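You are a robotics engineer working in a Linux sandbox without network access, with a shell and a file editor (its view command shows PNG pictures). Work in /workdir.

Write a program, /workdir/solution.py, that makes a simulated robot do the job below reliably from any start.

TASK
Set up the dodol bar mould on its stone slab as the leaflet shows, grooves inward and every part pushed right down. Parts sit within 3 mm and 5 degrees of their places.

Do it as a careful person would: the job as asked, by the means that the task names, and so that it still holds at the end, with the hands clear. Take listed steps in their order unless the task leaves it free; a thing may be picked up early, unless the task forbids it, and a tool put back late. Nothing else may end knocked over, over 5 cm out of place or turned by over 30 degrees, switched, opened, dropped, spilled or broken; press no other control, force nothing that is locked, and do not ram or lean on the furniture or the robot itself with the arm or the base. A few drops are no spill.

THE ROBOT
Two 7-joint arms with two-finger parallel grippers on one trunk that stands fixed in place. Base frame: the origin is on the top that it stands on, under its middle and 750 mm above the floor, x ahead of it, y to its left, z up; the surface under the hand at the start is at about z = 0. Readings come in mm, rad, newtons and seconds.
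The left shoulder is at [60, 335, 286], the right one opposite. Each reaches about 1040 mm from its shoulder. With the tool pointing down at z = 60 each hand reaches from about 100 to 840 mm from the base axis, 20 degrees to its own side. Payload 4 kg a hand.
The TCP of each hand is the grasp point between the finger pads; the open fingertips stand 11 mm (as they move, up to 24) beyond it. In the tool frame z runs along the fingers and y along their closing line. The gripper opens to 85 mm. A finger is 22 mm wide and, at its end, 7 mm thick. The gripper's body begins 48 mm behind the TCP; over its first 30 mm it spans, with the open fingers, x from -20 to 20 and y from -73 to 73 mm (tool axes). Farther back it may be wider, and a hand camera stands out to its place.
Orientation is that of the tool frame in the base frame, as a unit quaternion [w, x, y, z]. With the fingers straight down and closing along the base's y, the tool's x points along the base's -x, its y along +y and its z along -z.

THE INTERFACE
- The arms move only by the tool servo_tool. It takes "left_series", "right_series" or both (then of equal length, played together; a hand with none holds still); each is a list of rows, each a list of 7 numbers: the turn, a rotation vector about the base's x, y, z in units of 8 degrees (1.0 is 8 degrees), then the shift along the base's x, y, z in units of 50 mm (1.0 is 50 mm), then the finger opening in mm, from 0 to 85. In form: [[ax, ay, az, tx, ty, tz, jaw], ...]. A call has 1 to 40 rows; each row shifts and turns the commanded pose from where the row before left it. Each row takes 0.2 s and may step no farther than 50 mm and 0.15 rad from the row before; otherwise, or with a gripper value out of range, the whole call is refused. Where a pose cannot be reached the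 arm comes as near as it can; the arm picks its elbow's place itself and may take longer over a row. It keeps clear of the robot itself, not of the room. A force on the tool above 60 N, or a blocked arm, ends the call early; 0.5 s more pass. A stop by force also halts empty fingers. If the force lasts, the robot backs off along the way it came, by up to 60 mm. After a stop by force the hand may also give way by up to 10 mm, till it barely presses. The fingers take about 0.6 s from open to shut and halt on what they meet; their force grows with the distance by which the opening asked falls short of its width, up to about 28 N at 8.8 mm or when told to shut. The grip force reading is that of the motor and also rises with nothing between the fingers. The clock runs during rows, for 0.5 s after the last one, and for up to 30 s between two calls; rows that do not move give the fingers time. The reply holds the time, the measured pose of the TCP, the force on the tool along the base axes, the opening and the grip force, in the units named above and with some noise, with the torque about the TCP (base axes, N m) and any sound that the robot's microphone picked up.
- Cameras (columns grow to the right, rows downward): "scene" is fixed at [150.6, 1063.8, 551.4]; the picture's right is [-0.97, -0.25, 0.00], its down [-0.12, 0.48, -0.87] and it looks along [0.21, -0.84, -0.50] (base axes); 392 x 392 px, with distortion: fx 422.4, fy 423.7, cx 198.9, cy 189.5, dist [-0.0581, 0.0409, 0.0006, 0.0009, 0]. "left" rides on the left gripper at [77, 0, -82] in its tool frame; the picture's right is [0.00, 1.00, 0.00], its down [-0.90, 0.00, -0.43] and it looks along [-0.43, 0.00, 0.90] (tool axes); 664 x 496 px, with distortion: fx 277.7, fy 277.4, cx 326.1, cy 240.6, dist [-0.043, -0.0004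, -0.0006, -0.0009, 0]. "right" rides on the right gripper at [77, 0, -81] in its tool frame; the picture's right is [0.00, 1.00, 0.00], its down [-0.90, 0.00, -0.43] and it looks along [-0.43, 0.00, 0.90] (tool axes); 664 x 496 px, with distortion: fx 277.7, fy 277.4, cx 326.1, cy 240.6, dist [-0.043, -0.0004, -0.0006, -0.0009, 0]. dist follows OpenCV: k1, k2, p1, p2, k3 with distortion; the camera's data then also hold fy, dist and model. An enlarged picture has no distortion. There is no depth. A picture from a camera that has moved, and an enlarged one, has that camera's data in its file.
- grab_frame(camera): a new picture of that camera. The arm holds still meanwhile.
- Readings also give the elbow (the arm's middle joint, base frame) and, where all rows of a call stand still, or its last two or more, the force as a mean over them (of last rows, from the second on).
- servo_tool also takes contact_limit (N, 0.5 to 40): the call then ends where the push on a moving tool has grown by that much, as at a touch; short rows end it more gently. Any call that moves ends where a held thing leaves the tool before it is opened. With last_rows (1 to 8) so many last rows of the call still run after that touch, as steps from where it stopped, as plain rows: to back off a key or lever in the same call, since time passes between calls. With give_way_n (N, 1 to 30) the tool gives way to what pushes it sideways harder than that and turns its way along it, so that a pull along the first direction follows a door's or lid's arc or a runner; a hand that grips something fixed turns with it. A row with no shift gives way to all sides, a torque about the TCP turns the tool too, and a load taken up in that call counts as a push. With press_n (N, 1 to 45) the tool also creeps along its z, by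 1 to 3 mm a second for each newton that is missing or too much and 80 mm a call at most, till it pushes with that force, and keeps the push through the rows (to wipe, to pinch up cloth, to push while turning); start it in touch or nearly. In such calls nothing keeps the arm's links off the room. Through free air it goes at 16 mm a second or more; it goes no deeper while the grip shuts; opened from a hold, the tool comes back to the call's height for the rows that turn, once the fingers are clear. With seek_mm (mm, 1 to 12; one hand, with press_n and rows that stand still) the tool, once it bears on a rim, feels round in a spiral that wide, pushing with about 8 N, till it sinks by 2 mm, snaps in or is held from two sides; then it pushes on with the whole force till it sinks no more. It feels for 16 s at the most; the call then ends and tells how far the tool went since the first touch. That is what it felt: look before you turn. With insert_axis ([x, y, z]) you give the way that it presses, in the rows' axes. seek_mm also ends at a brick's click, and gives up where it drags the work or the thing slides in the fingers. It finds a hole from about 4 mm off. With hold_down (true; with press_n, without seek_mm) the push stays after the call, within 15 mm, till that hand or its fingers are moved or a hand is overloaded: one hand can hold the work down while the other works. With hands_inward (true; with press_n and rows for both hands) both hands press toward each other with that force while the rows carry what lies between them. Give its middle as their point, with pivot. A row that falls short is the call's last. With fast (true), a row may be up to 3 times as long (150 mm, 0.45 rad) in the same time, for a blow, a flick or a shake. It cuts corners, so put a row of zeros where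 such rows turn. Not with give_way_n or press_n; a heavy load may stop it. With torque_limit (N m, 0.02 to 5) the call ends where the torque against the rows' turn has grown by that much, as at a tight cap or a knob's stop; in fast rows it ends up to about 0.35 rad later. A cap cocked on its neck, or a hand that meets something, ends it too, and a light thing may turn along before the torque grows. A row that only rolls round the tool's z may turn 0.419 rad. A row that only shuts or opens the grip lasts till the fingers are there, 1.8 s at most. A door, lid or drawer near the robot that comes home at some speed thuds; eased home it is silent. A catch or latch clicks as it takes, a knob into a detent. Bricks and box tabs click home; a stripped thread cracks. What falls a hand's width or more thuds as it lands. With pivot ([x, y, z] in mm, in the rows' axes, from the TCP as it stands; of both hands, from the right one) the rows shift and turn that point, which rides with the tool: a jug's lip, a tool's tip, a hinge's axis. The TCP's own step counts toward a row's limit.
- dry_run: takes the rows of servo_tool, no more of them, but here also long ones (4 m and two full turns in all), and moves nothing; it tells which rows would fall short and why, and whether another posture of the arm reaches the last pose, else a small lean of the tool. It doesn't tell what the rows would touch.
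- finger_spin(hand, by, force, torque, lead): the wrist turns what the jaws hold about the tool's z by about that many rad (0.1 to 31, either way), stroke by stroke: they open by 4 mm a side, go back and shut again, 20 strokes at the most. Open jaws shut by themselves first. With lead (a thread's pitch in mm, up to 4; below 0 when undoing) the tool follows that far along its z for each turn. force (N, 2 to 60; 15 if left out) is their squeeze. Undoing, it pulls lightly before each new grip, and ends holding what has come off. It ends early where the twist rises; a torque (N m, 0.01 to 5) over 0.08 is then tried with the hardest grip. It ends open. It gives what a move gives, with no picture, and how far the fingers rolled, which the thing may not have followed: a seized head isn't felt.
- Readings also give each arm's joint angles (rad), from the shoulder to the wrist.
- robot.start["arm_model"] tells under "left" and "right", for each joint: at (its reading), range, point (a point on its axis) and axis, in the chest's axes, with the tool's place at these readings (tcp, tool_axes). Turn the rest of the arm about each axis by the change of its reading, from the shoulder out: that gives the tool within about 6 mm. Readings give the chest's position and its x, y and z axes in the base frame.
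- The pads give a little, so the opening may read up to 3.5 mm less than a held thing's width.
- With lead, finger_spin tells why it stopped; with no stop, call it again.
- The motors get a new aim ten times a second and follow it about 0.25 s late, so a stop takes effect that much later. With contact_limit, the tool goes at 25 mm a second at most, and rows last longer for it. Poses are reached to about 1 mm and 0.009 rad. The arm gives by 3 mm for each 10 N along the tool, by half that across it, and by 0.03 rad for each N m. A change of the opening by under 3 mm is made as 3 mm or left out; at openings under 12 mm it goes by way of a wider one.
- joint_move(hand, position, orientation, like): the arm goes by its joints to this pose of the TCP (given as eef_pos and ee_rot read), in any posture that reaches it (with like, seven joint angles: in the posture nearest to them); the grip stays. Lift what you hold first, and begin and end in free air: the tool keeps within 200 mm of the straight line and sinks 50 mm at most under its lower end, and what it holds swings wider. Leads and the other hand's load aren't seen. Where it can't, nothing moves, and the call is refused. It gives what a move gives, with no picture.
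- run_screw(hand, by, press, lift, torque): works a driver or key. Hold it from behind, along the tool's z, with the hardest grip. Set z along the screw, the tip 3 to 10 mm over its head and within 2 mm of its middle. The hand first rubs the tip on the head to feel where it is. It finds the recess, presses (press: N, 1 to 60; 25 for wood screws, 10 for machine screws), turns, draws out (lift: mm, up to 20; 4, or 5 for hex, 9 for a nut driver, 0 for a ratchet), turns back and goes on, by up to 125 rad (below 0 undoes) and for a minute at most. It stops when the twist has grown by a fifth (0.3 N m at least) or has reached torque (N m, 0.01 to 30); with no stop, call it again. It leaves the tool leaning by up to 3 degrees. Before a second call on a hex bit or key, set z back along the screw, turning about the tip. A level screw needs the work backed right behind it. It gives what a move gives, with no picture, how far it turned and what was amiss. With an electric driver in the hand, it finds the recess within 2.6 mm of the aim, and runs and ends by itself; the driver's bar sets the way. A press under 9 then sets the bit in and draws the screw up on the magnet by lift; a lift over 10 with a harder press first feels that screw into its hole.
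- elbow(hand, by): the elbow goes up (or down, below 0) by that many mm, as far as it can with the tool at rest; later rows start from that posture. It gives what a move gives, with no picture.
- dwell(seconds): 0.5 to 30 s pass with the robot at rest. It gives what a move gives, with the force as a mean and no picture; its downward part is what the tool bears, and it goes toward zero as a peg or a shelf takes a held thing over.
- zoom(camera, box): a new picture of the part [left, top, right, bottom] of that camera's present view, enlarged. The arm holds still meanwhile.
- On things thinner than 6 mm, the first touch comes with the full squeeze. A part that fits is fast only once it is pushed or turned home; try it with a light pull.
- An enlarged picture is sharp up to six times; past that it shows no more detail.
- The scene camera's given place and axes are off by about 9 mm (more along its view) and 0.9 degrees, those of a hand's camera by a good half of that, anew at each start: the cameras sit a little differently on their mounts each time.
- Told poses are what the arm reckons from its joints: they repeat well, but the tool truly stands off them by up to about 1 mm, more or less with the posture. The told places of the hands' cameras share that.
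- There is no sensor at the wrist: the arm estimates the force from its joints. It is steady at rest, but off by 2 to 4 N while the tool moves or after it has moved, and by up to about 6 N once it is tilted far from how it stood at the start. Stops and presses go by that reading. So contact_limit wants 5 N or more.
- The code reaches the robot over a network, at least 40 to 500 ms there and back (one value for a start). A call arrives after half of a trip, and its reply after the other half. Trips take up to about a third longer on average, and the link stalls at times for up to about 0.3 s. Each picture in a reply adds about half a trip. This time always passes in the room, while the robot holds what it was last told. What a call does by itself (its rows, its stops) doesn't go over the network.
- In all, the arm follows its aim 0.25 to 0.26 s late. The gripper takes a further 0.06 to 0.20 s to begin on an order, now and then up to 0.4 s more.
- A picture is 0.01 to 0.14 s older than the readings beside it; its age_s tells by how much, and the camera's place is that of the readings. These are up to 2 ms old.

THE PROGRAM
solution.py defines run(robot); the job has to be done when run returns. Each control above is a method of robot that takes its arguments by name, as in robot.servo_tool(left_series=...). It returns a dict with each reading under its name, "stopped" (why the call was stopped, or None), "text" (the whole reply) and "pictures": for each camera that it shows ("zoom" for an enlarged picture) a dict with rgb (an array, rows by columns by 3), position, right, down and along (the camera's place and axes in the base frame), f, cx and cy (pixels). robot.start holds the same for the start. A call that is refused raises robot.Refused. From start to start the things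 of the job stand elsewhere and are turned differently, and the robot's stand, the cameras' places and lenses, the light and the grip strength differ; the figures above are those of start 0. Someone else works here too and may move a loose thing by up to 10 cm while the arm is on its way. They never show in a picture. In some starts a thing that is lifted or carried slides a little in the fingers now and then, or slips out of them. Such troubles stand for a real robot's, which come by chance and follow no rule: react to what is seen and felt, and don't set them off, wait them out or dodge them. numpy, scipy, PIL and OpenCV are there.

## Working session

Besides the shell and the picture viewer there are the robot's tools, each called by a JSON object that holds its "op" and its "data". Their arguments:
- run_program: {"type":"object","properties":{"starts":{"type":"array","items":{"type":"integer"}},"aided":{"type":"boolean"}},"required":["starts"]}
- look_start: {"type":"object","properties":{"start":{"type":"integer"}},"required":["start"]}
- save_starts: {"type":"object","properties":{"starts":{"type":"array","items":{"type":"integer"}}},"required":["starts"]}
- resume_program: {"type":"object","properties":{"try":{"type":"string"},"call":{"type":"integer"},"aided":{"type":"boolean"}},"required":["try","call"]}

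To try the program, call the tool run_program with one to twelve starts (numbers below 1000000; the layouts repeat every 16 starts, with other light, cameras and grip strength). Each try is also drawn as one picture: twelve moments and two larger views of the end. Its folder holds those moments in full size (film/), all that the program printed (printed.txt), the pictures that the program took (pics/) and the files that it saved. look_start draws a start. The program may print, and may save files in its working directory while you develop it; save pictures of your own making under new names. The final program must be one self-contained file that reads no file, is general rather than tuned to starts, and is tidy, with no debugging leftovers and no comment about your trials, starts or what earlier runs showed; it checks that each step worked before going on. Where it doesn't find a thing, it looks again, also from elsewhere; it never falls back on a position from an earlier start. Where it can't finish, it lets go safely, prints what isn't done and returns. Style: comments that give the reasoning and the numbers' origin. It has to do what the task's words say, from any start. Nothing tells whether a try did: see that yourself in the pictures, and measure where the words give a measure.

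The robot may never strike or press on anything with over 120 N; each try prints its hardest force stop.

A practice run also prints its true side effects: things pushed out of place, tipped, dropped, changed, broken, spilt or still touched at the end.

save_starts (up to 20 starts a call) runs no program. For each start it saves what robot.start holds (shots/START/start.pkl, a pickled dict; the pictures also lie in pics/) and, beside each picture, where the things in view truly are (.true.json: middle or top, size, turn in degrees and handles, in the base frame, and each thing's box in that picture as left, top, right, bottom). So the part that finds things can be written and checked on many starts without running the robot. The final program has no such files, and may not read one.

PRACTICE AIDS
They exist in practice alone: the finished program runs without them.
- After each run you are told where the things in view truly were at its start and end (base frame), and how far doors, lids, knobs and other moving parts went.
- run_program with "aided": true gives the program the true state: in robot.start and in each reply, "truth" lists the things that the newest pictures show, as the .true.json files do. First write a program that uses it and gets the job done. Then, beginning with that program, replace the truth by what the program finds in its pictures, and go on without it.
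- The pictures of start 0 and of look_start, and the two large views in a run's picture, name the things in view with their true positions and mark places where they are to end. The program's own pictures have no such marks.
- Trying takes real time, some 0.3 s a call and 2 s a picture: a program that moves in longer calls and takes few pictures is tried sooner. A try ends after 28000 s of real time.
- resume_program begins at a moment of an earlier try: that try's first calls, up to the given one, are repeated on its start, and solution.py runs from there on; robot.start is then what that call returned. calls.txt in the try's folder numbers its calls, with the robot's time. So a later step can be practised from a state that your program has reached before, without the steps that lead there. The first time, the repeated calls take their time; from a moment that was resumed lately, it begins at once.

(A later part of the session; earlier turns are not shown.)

View /workdir/tmp/m.png

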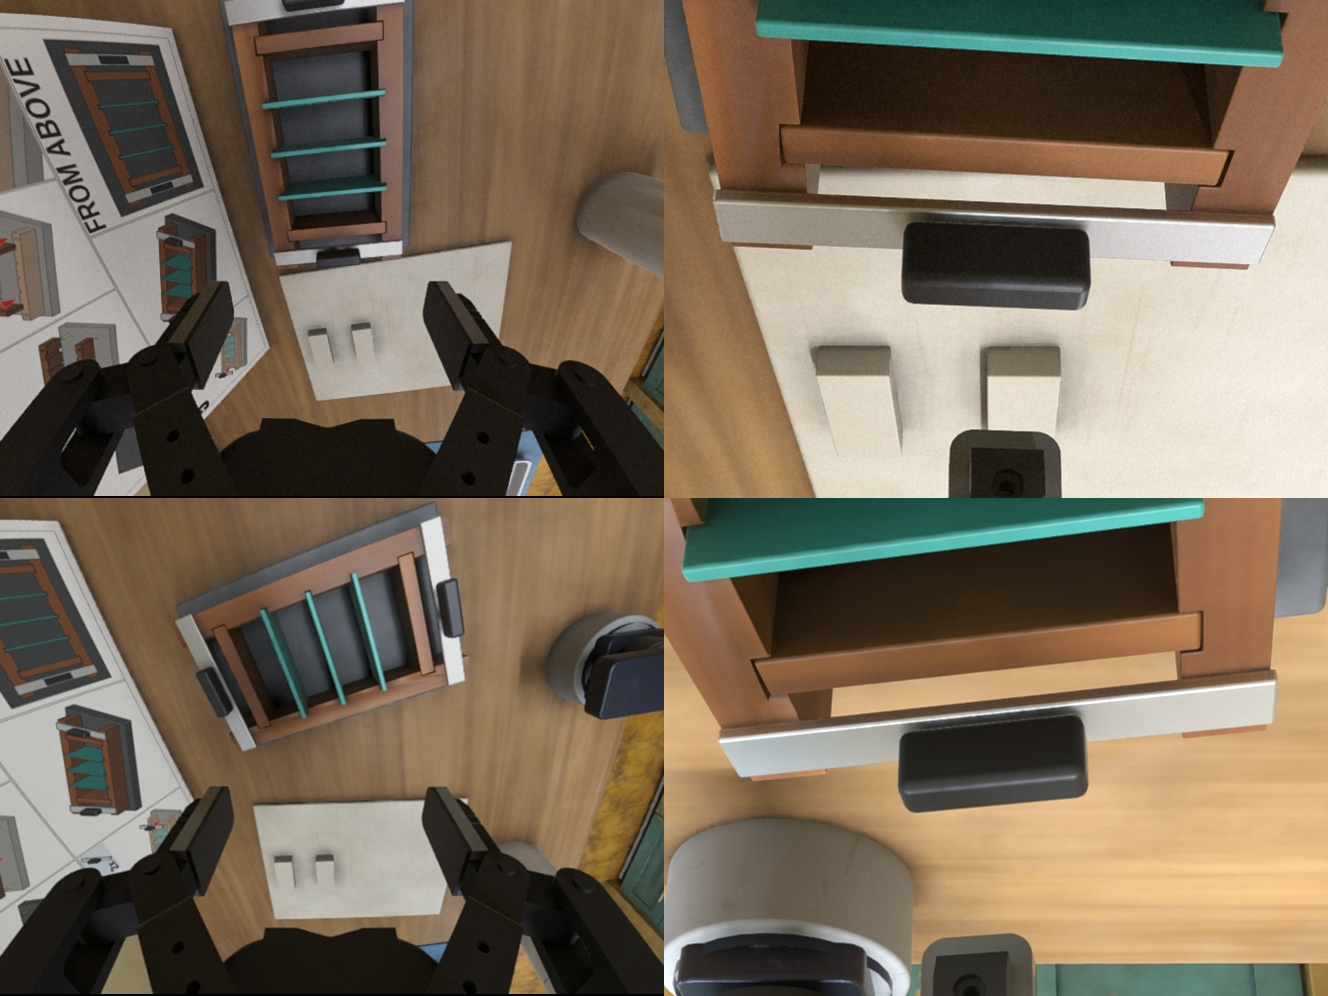

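{"op": "run_program", "data": {"starts": [137,138,139,140,141,142,143,144,145,146,147,148]}}

```text
start 137: the program ran to its end; ended at 919 s after 341 calls; force stops 0; side effects: none; picture: runs/025_start137/film.png
truly, at the start (base frame, mm): stone mould slab middle [360.0, -20.0, 26.0], turned -180.0 degrees; grooved side rail middle [247.0, 351.0, 29.0], turned -103.0 degrees; grooved side rail middle [338.0, 327.0, 29.0], turned -108.0 degrees; end board middle [430.0, -400.0, 29.0], turned -124.0 degrees; end board middle [513.0, -261.0, 27.0], turned 180.0 degrees; mould divider middle [235.0, -312.0, 34.0], turned -90.0 degrees; mould divider middle [290.0, -312.0, 34.0], turned -90.0 degrees; mould divider middle [345.0, -312.0, 34.0], turned -90.0 degrees; tie clip middle [400.0, 293.0, 27.0], turned -98.0 degrees; tie clip middle [509.0, 372.0, 21.0], turned 13.0 degrees; bar mould parts board middle [345.0, 300.0, 11.0], turned -98.0 degrees; bar mould parts board middle [345.0, -312.0, 10.0], turned -90.0 degrees; bar mould leaflet middle [636.0, 14.0, 133.0], turned -90.0 degrees
truly, at the end (base frame, mm): stone mould slab middle [360.0, -20.0, 26.0], turned -180.0 degrees; grooved side rail middle [360.0, 35.0, 48.0], turned 0.0 degrees; grooved side rail middle [360.0, -76.0, 48.0], turned -180.0 degrees; end board middle [278.0, -20.0, 48.0], turned -90.0 degrees; end board middle [441.0, -20.0, 48.0], turned -90.0 degrees; mould divider middle [321.0, -21.0, 53.0], turned -90.0 degrees; mould divider middle [360.0, -20.0, 53.0], turned -90.0 degrees; mould divider middle [398.0, -20.0, 53.0], turned 90.0 degrees; tie clip middle [255.0, -21.0, 74.0], turned -90.0 degrees; tie clip middle [465.0, -20.0, 74.0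], turned 90.0 degrees; bar mould parts board middle [345.0, 300.0, 11.0], turned -98.0 degrees; bar mould parts board middle [345.0, -312.0, 10.0], turned -90.0 degrees
Mishap: the right arm was stopped on its way: stopped (right hand): the held thing left the tool; the commanded pose is now the measured one.
The mould is set up.

start 138: the program ran to its end; ended at 721 s after 304 calls; force stops 0; side effects: none; picture: runs/025_start138/film.png
truly, at the start (base frame, mm): stone mould slab middle [405.0, -109.0, 26.0], turned -82.0 degrees; grooved side rail middle [146.0, 213.0, 28.0], turned -19.0 degrees; grooved side rail middle [298.0, 211.0, 29.0], turned -99.0 degrees; end board middle [428.0, -462.0, 29.0], turned -101.0 degrees; end board middle [512.0, -363.0, 21.0], turned 89.0 degrees; mould divider middle [235.0, -412.0, 34.0], turned -90.0 degrees; mould divider middle [290.0, -412.0, 34.0], turned -90.0 degrees; mould divider middle [345.0, -412.0, 34.0], turned -90.0 degrees; tie clip middle [379.0, 119.0, 16.0], turned -137.0 degrees; tie clip middle [459.0, 281.0, 22.0], turned 95.0 degrees; bar mould leaflet middle [634.0, -43.0, 133.0], turned -92.0 degrees; bar mould parts board middle [345.0, -412.0, 10.0], turned -90.0 degrees; bar mould parts board middle [327.0, 206.0, 11.0], turned -99.0 degrees
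truly, at the end (base frame, mm): stone mould slab middle [405.0, -109.0, 26.0], turned -82.0 degrees; grooved side rail middle [351.0, -116.0, 48.0], turned 98.0 degrees; grooved side rail middle [459.0, -100.0, 48.0], turned -82.0 degrees; end board middle [393.0, -27.0, 48.0], turned -172.0 degrees; end board middle [417.0, -189.0, 48.0], turned 8.0 degrees; mould divider middle [411.0, -146.0, 53.0], turned 9.0 degrees; mould divider middle [406.0, -108.0, 53.0], turned 8.0 degrees; mould divider middle [399.0, -69.0, 53.0], turned -171.0 degrees; tie clip middle [390.0, -4.0, 74.0], turned 8.0 degrees; tie clip middle [421.0, -213.0, 74.0], turned -171.0 degrees; bar mould parts board middle [345.0, -412.0, 10.0], turned -90.0 degrees; bar mould parts board middle [327.0, 206.0, 11.0], turned -99.0 degrees
The mould is set up.

start 139: the program ran to its end; ended at 724 s after 293 calls; force stops 0; side effects: none; picture: runs/025_start139/film.png
truly, at the start (base frame, mm): stone mould slab middle [280.0, -13.0, 26.0], turned -22.0 degrees; grooved side rail middle [139.0, 236.0, 28.0], turned 171.0 degrees; grooved side rail middle [290.0, 289.0, 29.0], turned -83.0 degrees; end board middle [404.0, -430.0, 29.0], turned -80.0 degrees; end board middle [486.0, -399.0, 29.0], turned 28.0 degrees; mould divider middle [238.0, -348.0, 34.0], turned -85.0 degrees; mould divider middle [292.0, -343.0, 34.0], turned -85.0 degrees; mould divider middle [347.0, -339.0, 34.0], turned -85.0 degrees; tie clip middle [357.0, 299.0, 27.0], turned -83.0 degrees; tie clip middle [413.0, 314.0, 27.0], turned -84.0 degrees; bar mould leaflet middle [636.0, -15.0, 133.0], turned -88.0 degrees; bar mould parts board middle [347.0, -339.0, 10.0], turned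 -85.0 degrees; bar mould parts board middle [303.0, 292.0, 11.0], turned -83.0 degrees
truly, at the end (base frame, mm): stone mould slab middle [280.0, -13.0, 26.0], turned -22.0 degrees; grooved side rail middle [259.0, -64.0, 48.0], turned 158.0 degrees; grooved side rail middle [300.0, 38.0, 48.0], turned -22.0 degrees; end board middle [203.0, 18.0, 48.0], turned 68.0 degrees; end board middle [355.0, -44.0, 48.0], turned 68.0 degrees; mould divider middle [243.0, 1.0, 53.0], turned 68.0 degrees; mould divider middle [279.0, -13.0, 53.0], turned 68.0 degrees; mould divider middle [315.0, -27.0, 53.0], turned 68.0 degrees; tie clip middle [377.0, -52.0, 74.0], turned 68.0 degrees; tie clip middle [182.0, 26.0, 74.0], turned 68.0 degrees; bar mould parts board middle [347.0, -339.0, 10.0], turned -85.0 degrees; bar mould parts board middle [303.0, 292.0, 11.0], turned -83.0 degrees
The mould is set up.

start 140: the program ran to its end; ended at 668 s after 289 calls; force stops 0; side effects: none; picture: runs/025_start140/film.png
truly, at the start (base frame, mm): stone mould slab middle [292.0, -71.0, 26.0], turned 160.0 degrees; grooved side rail middle [149.0, 199.0, 29.0], turned -82.0 degrees; grooved side rail middle [251.0, 241.0, 29.0], turned -101.0 degrees; end board middle [298.0, -307.0, 29.0], turned -169.0 degrees; end board middle [404.0, -460.0, 29.0], turned -118.0 degrees; mould divider middle [191.0, -387.0, 34.0], turned -89.0 degrees; mould divider middle [246.0, -386.0, 34.0], turned -89.0 degrees; mould divider middle [301.0, -385.0, 34.0], turned -89.0 degrees; tie clip middle [341.0, 229.0, 27.0], turned -91.0 degrees; tie clip middle [449.0, 263.0, 21.0], turned 162.0 degrees; bar mould leaflet middle [588.0, -44.0, 133.0],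 turned -90.0 degrees; bar mould parts board middle [301.0, -385.0, 10.0], turned -89.0 degrees; bar mould parts board middle [286.0, 229.0, 11.0], turned -91.0 degrees
truly, at the end (base frame, mm): stone mould slab middle [292.0, -71.0, 26.0], turned 160.0 degrees; grooved side rail middle [311.0, -20.0, 48.0], turned -20.0 degrees; grooved side rail middle [273.0, -123.0, 48.0], turned 160.0 degrees; end board middle [215.0, -43.0, 48.0], turned 70.0 degrees; end board middle [369.0, -100.0, 48.0], turned -110.0 degrees; mould divider middle [255.0, -59.0, 53.0], turned 69.0 degrees; mould divider middle [292.0, -72.0, 53.0], turned 70.0 degrees; mould divider middle [328.0, -85.0, 53.0], turned 70.0 degrees; tie clip middle [193.0, -35.0, 74.0], turned -110.0 degrees; tie clip middle [391.0, -108.0, 74.0], turned -110.0 degrees; bar mould parts board middle [301.0, -385.0, 10.0], turned -89.0 degrees; bar mould parts board middle [286.0, 229.0, 11.0], turned -91.0 degrees; bar mould leaflet middle [588.0, -44.0, 133.0], turned -90.0 degrees
The mould is set up.

start 141: the program ran to its end; ended at 611 s after 285 calls; force stops 0; side effects: none; picture: runs/025_start141/film.png
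truly, at the start (base frame, mm): stone mould slab middle [368.0, -11.0, 26.0], turned -88.0 degrees; grooved side rail middle [107.0, 146.0, 21.0], turned 153.0 degrees; grooved side rail middle [303.0, 298.0, 29.0], turned -95.0 degrees; end board middle [472.0, -400.0, 29.0], turned 167.0 degrees; end board middle [467.0, -263.0, 29.0], turned -168.0 degrees; mould divider middle [242.0, -330.0, 34.0], turned -86.0 degrees; mould divider middle [297.0, -326.0, 34.0], turned -86.0 degrees; mould divider middle [352.0, -322.0, 34.0], turned -86.0 degrees; tie clip middle [382.0, 313.0, 27.0], turned -112.0 degrees; tie clip middle [466.0, 286.0, 27.0], turned -98.0 degrees; bar mould leaflet middle [632.0, -41.0, 133.0], turned -91.0 degrees; bar mould parts board middle [352.0, -322.0, 10.0], turned -86.0 degrees; bar mould parts board middle [333.0, 296.0, 11.0], turned -95.0 degrees
truly, at the end (base frame, mm): stone mould slab middle [368.0, -11.0, 26.0], turned -88.0 degrees; grooved side rail middle [313.0, -13.0, 48.0], turned 92.0 degrees; grooved side rail middle [423.0, -9.0, 48.0], turned -88.0 degrees; end board middle [366.0, 71.0, 48.0], turned -178.0 degrees; end board middle [371.0, -93.0, 48.0], turned 2.0 degrees; mould divider middle [370.0, -50.0, 53.0], turned 2.0 degrees; mould divider middle [368.0, -11.0, 53.0], turned 2.0 degrees; mould divider middle [367.0, 28.0, 53.0], turned 2.0 degrees; tie clip middle [371.0, -116.0, 74.0], turned -178.0 degrees; tie clip middle [365.0, 93.0, 74.0], turned -178.0 degrees; bar mould parts board middle [352.0, -322.0, 10.0], turned -86.0 degrees; bar mould parts board middle [333.0, 296.0, 11.0], turned -95.0 degrees
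The mould is set up.

start 142: the program ran to its end; ended at 691 s after 308 calls; force stops 0; side effects: none; picture: runs/025_start142/film.png
truly, at the start (base frame, mm): stone mould slab middle [304.0, -11.0, 26.0], turned 94.0 degrees; grooved side rail middle [244.0, 287.0, 29.0], turned -83.0 degrees; grooved side rail middle [328.0, 311.0, 29.0], turned 114.0 degrees; end board middle [329.0, -332.0, 29.0], turned -92.0 degrees; end board middle [472.0, -351.0, 29.0], turned -91.0 degrees; mould divider middle [242.0, -345.0, 34.0], turned -91.0 degrees; mould divider middle [297.0, -347.0, 34.0], turned -91.0 degrees; mould divider middle [352.0, -348.0, 34.0], turned -91.0 degrees; tie clip middle [403.0, 305.0, 27.0], turned -83.0 degrees; tie clip middle [467.0, 312.0, 27.0], turned -83.0 degrees; bar mould parts board middle [348.0, 299.0, 11.0], turned -83.0 degrees; bar mould leaflet middle [637.0, -3.0, 133.0], turned -90.0 degrees; bar mould parts board middle [352.0, -348.0, 10.0], turned -91.0 degrees
truly, at the end (base frame, mm): stone mould slab middle [304.0, -11.0, 26.0], turned 94.0 degrees; grooved side rail middle [249.0, -15.0, 48.0], turned 94.0 degrees; grooved side rail middle [359.0, -7.0, 48.0], turned -86.0 degrees; end board middle [310.0, -93.0, 48.0], turned 4.0 degrees; end board middle [299.0, 71.0, 48.0], turned -176.0 degrees; mould divider middle [307.0, -50.0, 53.0], turned 4.0 degrees; mould divider middle [301.0, 28.0, 53.0], turned -176.0 degrees; mould divider middle [304.0, -11.0, 53.0], turned -176.0 degrees; tie clip middle [312.0, -116.0, 74.0], turned 4.0 degrees; tie clip middle [297.0, 93.0, 74.0], turned 4.0 degrees; bar mould parts board middle [352.0, -348.0, 10.0], turned -91.0 degrees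; bar mould parts board middle [348.0, 299.0, 11.0], turned -83.0 degrees
The mould is set up.

start 143: the program ran to its end; ended at 990 s after 440 calls; force stops 0; side effects: none; picture: runs/025_start143/film.png
truly, at the start (base frame, mm): stone mould slab middle [336.0, 94.0, 26.0], turned -97.0 degrees; grooved side rail middle [190.0, 518.0, 28.0], turned -126.0 degrees; grooved side rail middle [317.0, 398.0, 29.0], turned -94.0 degrees; end board middle [405.0, -212.0, 29.0], turned -90.0 degrees; end board middle [395.0, -303.0, 29.0], turned 14.0 degrees; mould divider middle [235.0, -212.0, 34.0], turned -90.0 degrees; mould divider middle [290.0, -212.0, 34.0], turned -90.0 degrees; mould divider middle [345.0, -212.0, 34.0], turned -90.0 degrees; tie clip middle [406.0, 488.0, 22.0], turned 83.0 degrees; tie clip middle [364.0, 442.0, 25.0], turned 88.0 degrees; bar mould parts board middle [347.0, 395.0, 11.0], turned -94.0 degrees; bar mould leaflet middle [627.0, 113.0, 133.0], turned -91.0 degrees; bar mould parts board middle [345.0, -212.0, 10.0], turned -90.0 degrees
truly, at the end (base frame, mm): stone mould slab middle [336.0, 94.0, 26.0], turned -97.0 degrees; grooved side rail middle [281.0, 102.0, 48.0], turned 83.0 degrees; grooved side rail middle [391.0, 88.0, 48.0], turned -97.0 degrees; end board middle [326.0, 14.0, 48.0], turned 173.0 degrees; end board middle [346.0, 176.0, 48.0], turned -7.0 degrees; mould divider middle [337.0, 95.0, 53.0], turned -7.0 degrees; mould divider middle [341.0, 134.0, 53.0], turned 173.0 degrees; mould divider middle [331.0, 57.0, 53.0], turned -7.0 degrees; tie clip middle [323.0, -9.0, 74.0], turned -7.0 degrees; tie clip middle [349.0, 199.0, 74.0], turned -7.0 degrees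; bar mould parts board middle [347.0, 395.0, 11.0], turned -94.0 degrees; bar mould parts board middle [345.0, -212.0, 10.0], turned -90.0 degrees
Mishap: the right arm was stopped on its way: stopped (right hand): the held thing left the tool; the commanded pose is now the measured one.
Mishap: the fingers shut to 4.1 mm on the divider, not to 48 mm.
Mishap: the fingers shut to 4.1 mm on the divider, not to 44 mm.
The mould is set up.

start 144: the program ran to its end; ended at 773 s after 321 calls; force stops 0; side effects: none; picture: runs/025_start144/film.png
truly, at the start (base frame, mm): stone mould slab middle [402.0, 192.0, 26.0], turned -94.0 degrees; grooved side rail middle [162.0, 503.0, 27.0], turned 127.0 degrees; grooved side rail middle [529.0, 462.0, 17.0], turned 88.0 degrees; end board middle [404.0, -130.0, 29.0], turned -99.0 degrees; end board middle [532.0, -165.0, 6.0], turned 98.0 degrees; mould divider middle [236.0, -105.0, 34.0], turned -99.0 degrees; mould divider middle [290.0, -113.0, 34.0], turned -99.0 degrees; mould divider middle [345.0, -121.0, 34.0], turned -99.0 degrees; tie clip middle [294.0, 541.0, 25.0], turned 105.0 degrees; tie clip middle [384.0, 464.0, 27.0], turned -66.0 degrees; bar mould parts board middle [345.0, 487.0, 11.0], turned -90.0 degrees; bar mould parts board middle [345.0, -121.0, 10.0], turned -99.0 degrees; bar mould leaflet middle [637.0, 269.0, 133.0], turned -92.0 degrees
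truly, at the end (base frame, mm): stone mould slab middle [402.0, 192.0, 26.0], turned -94.0 degrees; grooved side rail middle [457.0, 188.0, 48.0], turned -94.0 degrees; grooved side rail middle [347.0, 196.0, 48.0], turned -94.0 degrees; end board middle [408.0, 274.0, 48.0], turned 176.0 degrees; end board middle [396.0, 110.0, 48.0], turned -4.0 degrees; mould divider middle [400.0, 153.0, 53.0], turned 176.0 degrees; mould divider middle [402.0, 192.0, 53.0], turned 176.0 degrees; mould divider middle [406.0, 231.0, 53.0], turned 176.0 degrees; tie clip middle [410.0, 296.0, 74.0], turned -4.0 degrees; tie clip middle [394.0, 87.0, 74.0], turned -4.0 degrees; bar mould parts board middle [345.0, 487.0, 11.0], turned -90.0 degrees; bar mould parts board middle [345.0, -121.0, 10.0], turned -99.0 degrees; bar mould leaflet middle [637.0, 269.0, 133.0], turned -92.0 degrees
The mould is set up.

start 145: the program ran to its end; ended at 719 s after 283 calls; force stops 0; side effects: none; picture: runs/025_start145/film.png
truly, at the start (base frame, mm): stone mould slab middle [396.0, -56.0, 26.0], turned -92.0 degrees; grooved side rail middle [238.0, 316.0, 29.0], turned 80.0 degrees; grooved side rail middle [312.0, 216.0, 29.0], turned -101.0 degrees; end board middle [367.0, -437.0, 29.0], turned -5.0 degrees; end board middle [453.0, -300.0, 29.0], turned -4.0 degrees; mould divider middle [240.0, -364.0, 34.0], turned -89.0 degrees; mould divider middle [295.0, -363.0, 34.0], turned -89.0 degrees; mould divider middle [350.0, -362.0, 34.0], turned -89.0 degrees; tie clip middle [370.0, 235.0, 27.0], turned -91.0 degrees; tie clip middle [442.0, 263.0, 27.0], turned -117.0 degrees; bar mould leaflet middle [625.0, 2.0, 133.0], turned -89.0 degrees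; bar mould parts board middle [350.0, -362.0, 10.0], turned -89.0 degrees; bar mould parts board middle [315.0, 236.0, 11.0], turned -91.0 degrees
truly, at the end (base frame, mm): stone mould slab middle [396.0, -56.0, 26.0], turned -92.0 degrees; grooved side rail middle [341.0, -53.0, 48.0], turned 87.0 degrees; grooved side rail middle [451.0, -57.0, 48.0], turned -92.0 degrees; end board middle [393.0, -137.0, 48.0], turned -2.0 degrees; end board middle [400.0, 27.0, 48.0], turned -2.0 degrees; mould divider middle [394.0, -94.0, 53.0], turned -2.0 degrees; mould divider middle [398.0, -16.0, 53.0], turned -2.0 degrees; mould divider middle [395.0, -55.0, 53.0], turned -2.0 degrees; tie clip middle [400.0, 49.0, 74.0], turned 178.0 degrees; tie clip middle [391.0, -160.0, 74.0], turned 178.0 degrees; bar mould parts board middle [350.0, -362.0, 10.0], turned -89.0 degrees; bar mould parts board middle [315.0, 236.0, 11.0], turned -91.0 degrees; bar mould leaflet middle [625.0, 2.0, 133.0], turned -89.0 degrees
The mould is set up.

start 146: the program ran to its end; ended at 832 s after 335 calls; force stops 0; side effects: none; picture: runs/025_start146/film.png
truly, at the start (base frame, mm): stone mould slab middle [292.0, -47.0, 26.0], turned 14.0 degrees; grooved side rail middle [238.0, 324.0, 29.0], turned -105.0 degrees; grooved side rail middle [291.0, 338.0, 29.0], turned -100.0 degrees; end board middle [425.0, -407.0, 29.0], turned 162.0 degrees; end board middle [466.0, -247.0, 29.0], turned 134.0 degrees; mould divider middle [235.0, -312.0, 34.0], turned -90.0 degrees; mould divider middle [290.0, -312.0, 34.0], turned -90.0 degrees; mould divider middle [345.0, -312.0, 34.0], turned -90.0 degrees; tie clip middle [392.0, 369.0, 27.0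], turned -88.0 degrees; tie clip middle [389.0, 258.0, 25.0], turned -177.0 degrees; bar mould leaflet middle [625.0, 22.0, 133.0], turned -90.0 degrees; bar mould parts board middle [345.0, -312.0, 10.0], turned -90.0 degrees; bar mould parts board middle [320.0, 332.0, 11.0], turned -100.0 degrees
truly, at the end (base frame, mm): stone mould slab middle [292.0, -47.0, 26.0], turned 14.0 degrees; grooved side rail middle [279.0, 7.0, 48.0], turned 14.0 degrees; grooved side rail middle [306.0, -100.0, 48.0], turned -166.0 degrees; end board middle [372.0, -28.0, 48.0], turned 104.0 degrees; end board middle [213.0, -66.0, 48.0], turned 104.0 degrees; mould divider middle [255.0, -56.0, 53.0], turned -76.0 degrees; mould divider middle [293.0, -47.0, 53.0], turned -76.0 degrees; mould divider middle [331.0, -37.0, 53.0], turned 104.0 degrees; tie clip middle [191.0, -72.0, 74.0], turned -76.0 degrees; tie clip middle [394.0, -22.0, 74.0], turned 104.0 degrees; bar mould parts board middle [320.0, 332.0, 11.0], turned -100.0 degrees; bar mould parts board middle [345.0, -312.0, 10.0], turned -90.0 degrees; bar mould leaflet middle [625.0, 22.0, 133.0], turned -90.0 degrees
Mishap: the right arm was stopped on its way: stopped (right hand): the held thing left the tool; the commanded pose is now the measured one.
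The mould is set up.

start 147: the program ran to its end; ended at 745 s after 289 calls; force stops 0; side effects: none; picture: runs/025_start147/film.png
truly, at the start (base frame, mm): stone mould slab middle [377.0, -219.0, 26.0], turned 5.0 degrees; grooved side rail middle [133.0, 131.0, 26.0], turned 118.0 degrees; grooved side rail middle [312.0, 114.0, 29.0], turned -99.0 degrees; end board middle [315.0, -448.0, 29.0], turned 174.0 degrees; end board middle [482.0, -556.0, 29.0], turned -90.0 degrees; mould divider middle [252.0, -555.0, 34.0], turned -90.0 degrees; mould divider middle [307.0, -555.0, 34.0], turned -90.0 degrees; mould divider middle [362.0, -556.0, 34.0], turned -90.0 degrees; tie clip middle [412.0, 169.0, 25.0], turned -1.0 degrees; tie clip middle [468.0, 11.0, 25.0], turned -110.0 degrees; bar mould parts board middle [342.0, 109.0, 11.0], turned -99.0 degrees; bar mould parts board middle [362.0, -556.0, 10.0], turned -90.0 degrees; bar mould leaflet middle [630.0, -213.0, 133.0], turned -90.0 degrees
truly, at the end (base frame, mm): stone mould slab middle [377.0, -219.0, 26.0], turned 5.0 degrees; grooved side rail middle [372.0, -165.0, 48.0], turned 5.0 degrees; grooved side rail middle [383.0, -275.0, 48.0], turned -175.0 degrees; end board middle [459.0, -212.0, 48.0], turned 95.0 degrees; end board middle [296.0, -227.0, 48.0], turned 95.0 degrees; mould divider middle [339.0, -223.0, 53.0], turned 96.0 degrees; mould divider middle [377.0, -220.0, 53.0], turned 95.0 degrees; mould divider middle [416.0, -216.0, 53.0], turned 95.0 degrees; tie clip middle [482.0, -210.0, 74.0], turned -84.0 degrees; tie clip middle [273.0, -230.0, 74.0], turned 96.0 degrees; bar mould parts board middle [362.0, -556.0, 10.0], turned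 -90.0 degrees; bar mould parts board middle [342.0, 109.0, 11.0], turned -99.0 degrees
The mould is set up.

start 148: the program ran to its end; ended at 596 s after 277 calls; force stops 0; side effects: none; picture: runs/025_start148/film.png
truly, at the start (base frame, mm): stone mould slab middle [381.0, -1.0, 26.0], turned -85.0 degrees; grooved side rail middle [202.0, 379.0, 29.0], turned 105.0 degrees; grooved side rail middle [328.0, 312.0, 29.0], turned -88.0 degrees; end board middle [305.0, -191.0, 29.0], turned 164.0 degrees; end board middle [510.0, -271.0, 21.0], turned -88.0 degrees; mould divider middle [235.0, -312.0, 34.0], turned -90.0 degrees; mould divider middle [290.0, -312.0, 34.0], turned -90.0 degrees; mould divider middle [345.0, -312.0, 34.0], turned -90.0 degrees; tie clip middle [385.0, 311.0, 27.0], turned -94.0 degrees; tie clip middle [481.0, 294.0, 25.0], turned 18.0 degrees; bar mould leaflet middle [641.0, -40.0, 133.0], turned -90.0 degrees; bar mould parts board middle [345.0, -312.0, 10.0], turned -90.0 degrees; bar mould parts board middle [330.0, 316.0, 11.0], turned -94.0 degrees
truly, at the end (base frame, mm): stone mould slab middle [381.0, -1.0, 26.0], turned -85.0 degrees; grooved side rail middle [326.0, -5.0, 48.0], turned 95.0 degrees; grooved side rail middle [436.0, 4.0, 48.0], turned -85.0 degrees; end board middle [375.0, 82.0, 48.0], turned -175.0 degrees; end board middle [388.0, -82.0, 48.0], turned 5.0 degrees; mould divider middle [384.0, -39.0, 53.0], turned 5.0 degrees; mould divider middle [382.0, 0.0, 53.0], turned 5.0 degrees; mould divider middle [378.0, 39.0, 53.0], turned -175.0 degrees; tie clip middle [372.0, 104.0, 74.0], turned -175.0 degrees; tie clip middle [390.0, -105.0, 74.0], turned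 5.0 degrees; bar mould parts board middle [345.0, -312.0, 10.0], turned -90.0 degrees; bar mould parts board middle [330.0, 316.0, 11.0], turned -94.0 degrees
The mould is set up.
```

```bash
cd /workdir; awk '{print $1,$2,$3,$4,$5}' runs/025_start143/calls.txt | sed -n '1,3p'; ls runs/025_start143/pics/*.png | wc -l; grep -n -i "left the tool" runs/025_start143/calls.txt | cut -c1-200; ls runs/025_start143/pics/*.png | xargs -n1 basename | tr '\n' ' ' | sed 's/.png//g' | cut -c600-1900
```

```text
1 8.9 s joint_move 
2 9.0 s grab_frame 
3 15.9 s joint_move 
163
eft 207_left 209_left 212_left 214_left 216_left 220_right 222_right 224_right 226_right 228_right 230_right 232_right 235_right 239_right 242_right 249_left 250_right 252_right 253_zoom 260_right 261_zoom 265_right 267_right 275_left 276_right 278_right 279_zoom 285_right 286_zoom 291_right 293_right 304_left 306_left 309_left 311_left 313_left 315_left 317_left 319_left 323_right 325_right 327_right 329_right 331_right 333_right 335_right 337_right 342_right 344_right 356_left 358_left 360_left 362_left 364_left 366_left 368_left 370_left 374_right 376_right 378_right 380_right 382_right 384_right 386_right 388_right 393_right 395_right 402_left 403_right 406_right 407_zoom 409_right 410_zoom 416_right 417_zoom 422_left 424_left 435_left 436_right 438_left 439_zoom 441_left 442_zoom 448_left 449_zoom 453_left 455_left 462_left 463_right 465_left 466_zoom 473_left 474_zoom 478_left 480_left 482_left 485_right 487_right 490_right 
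```

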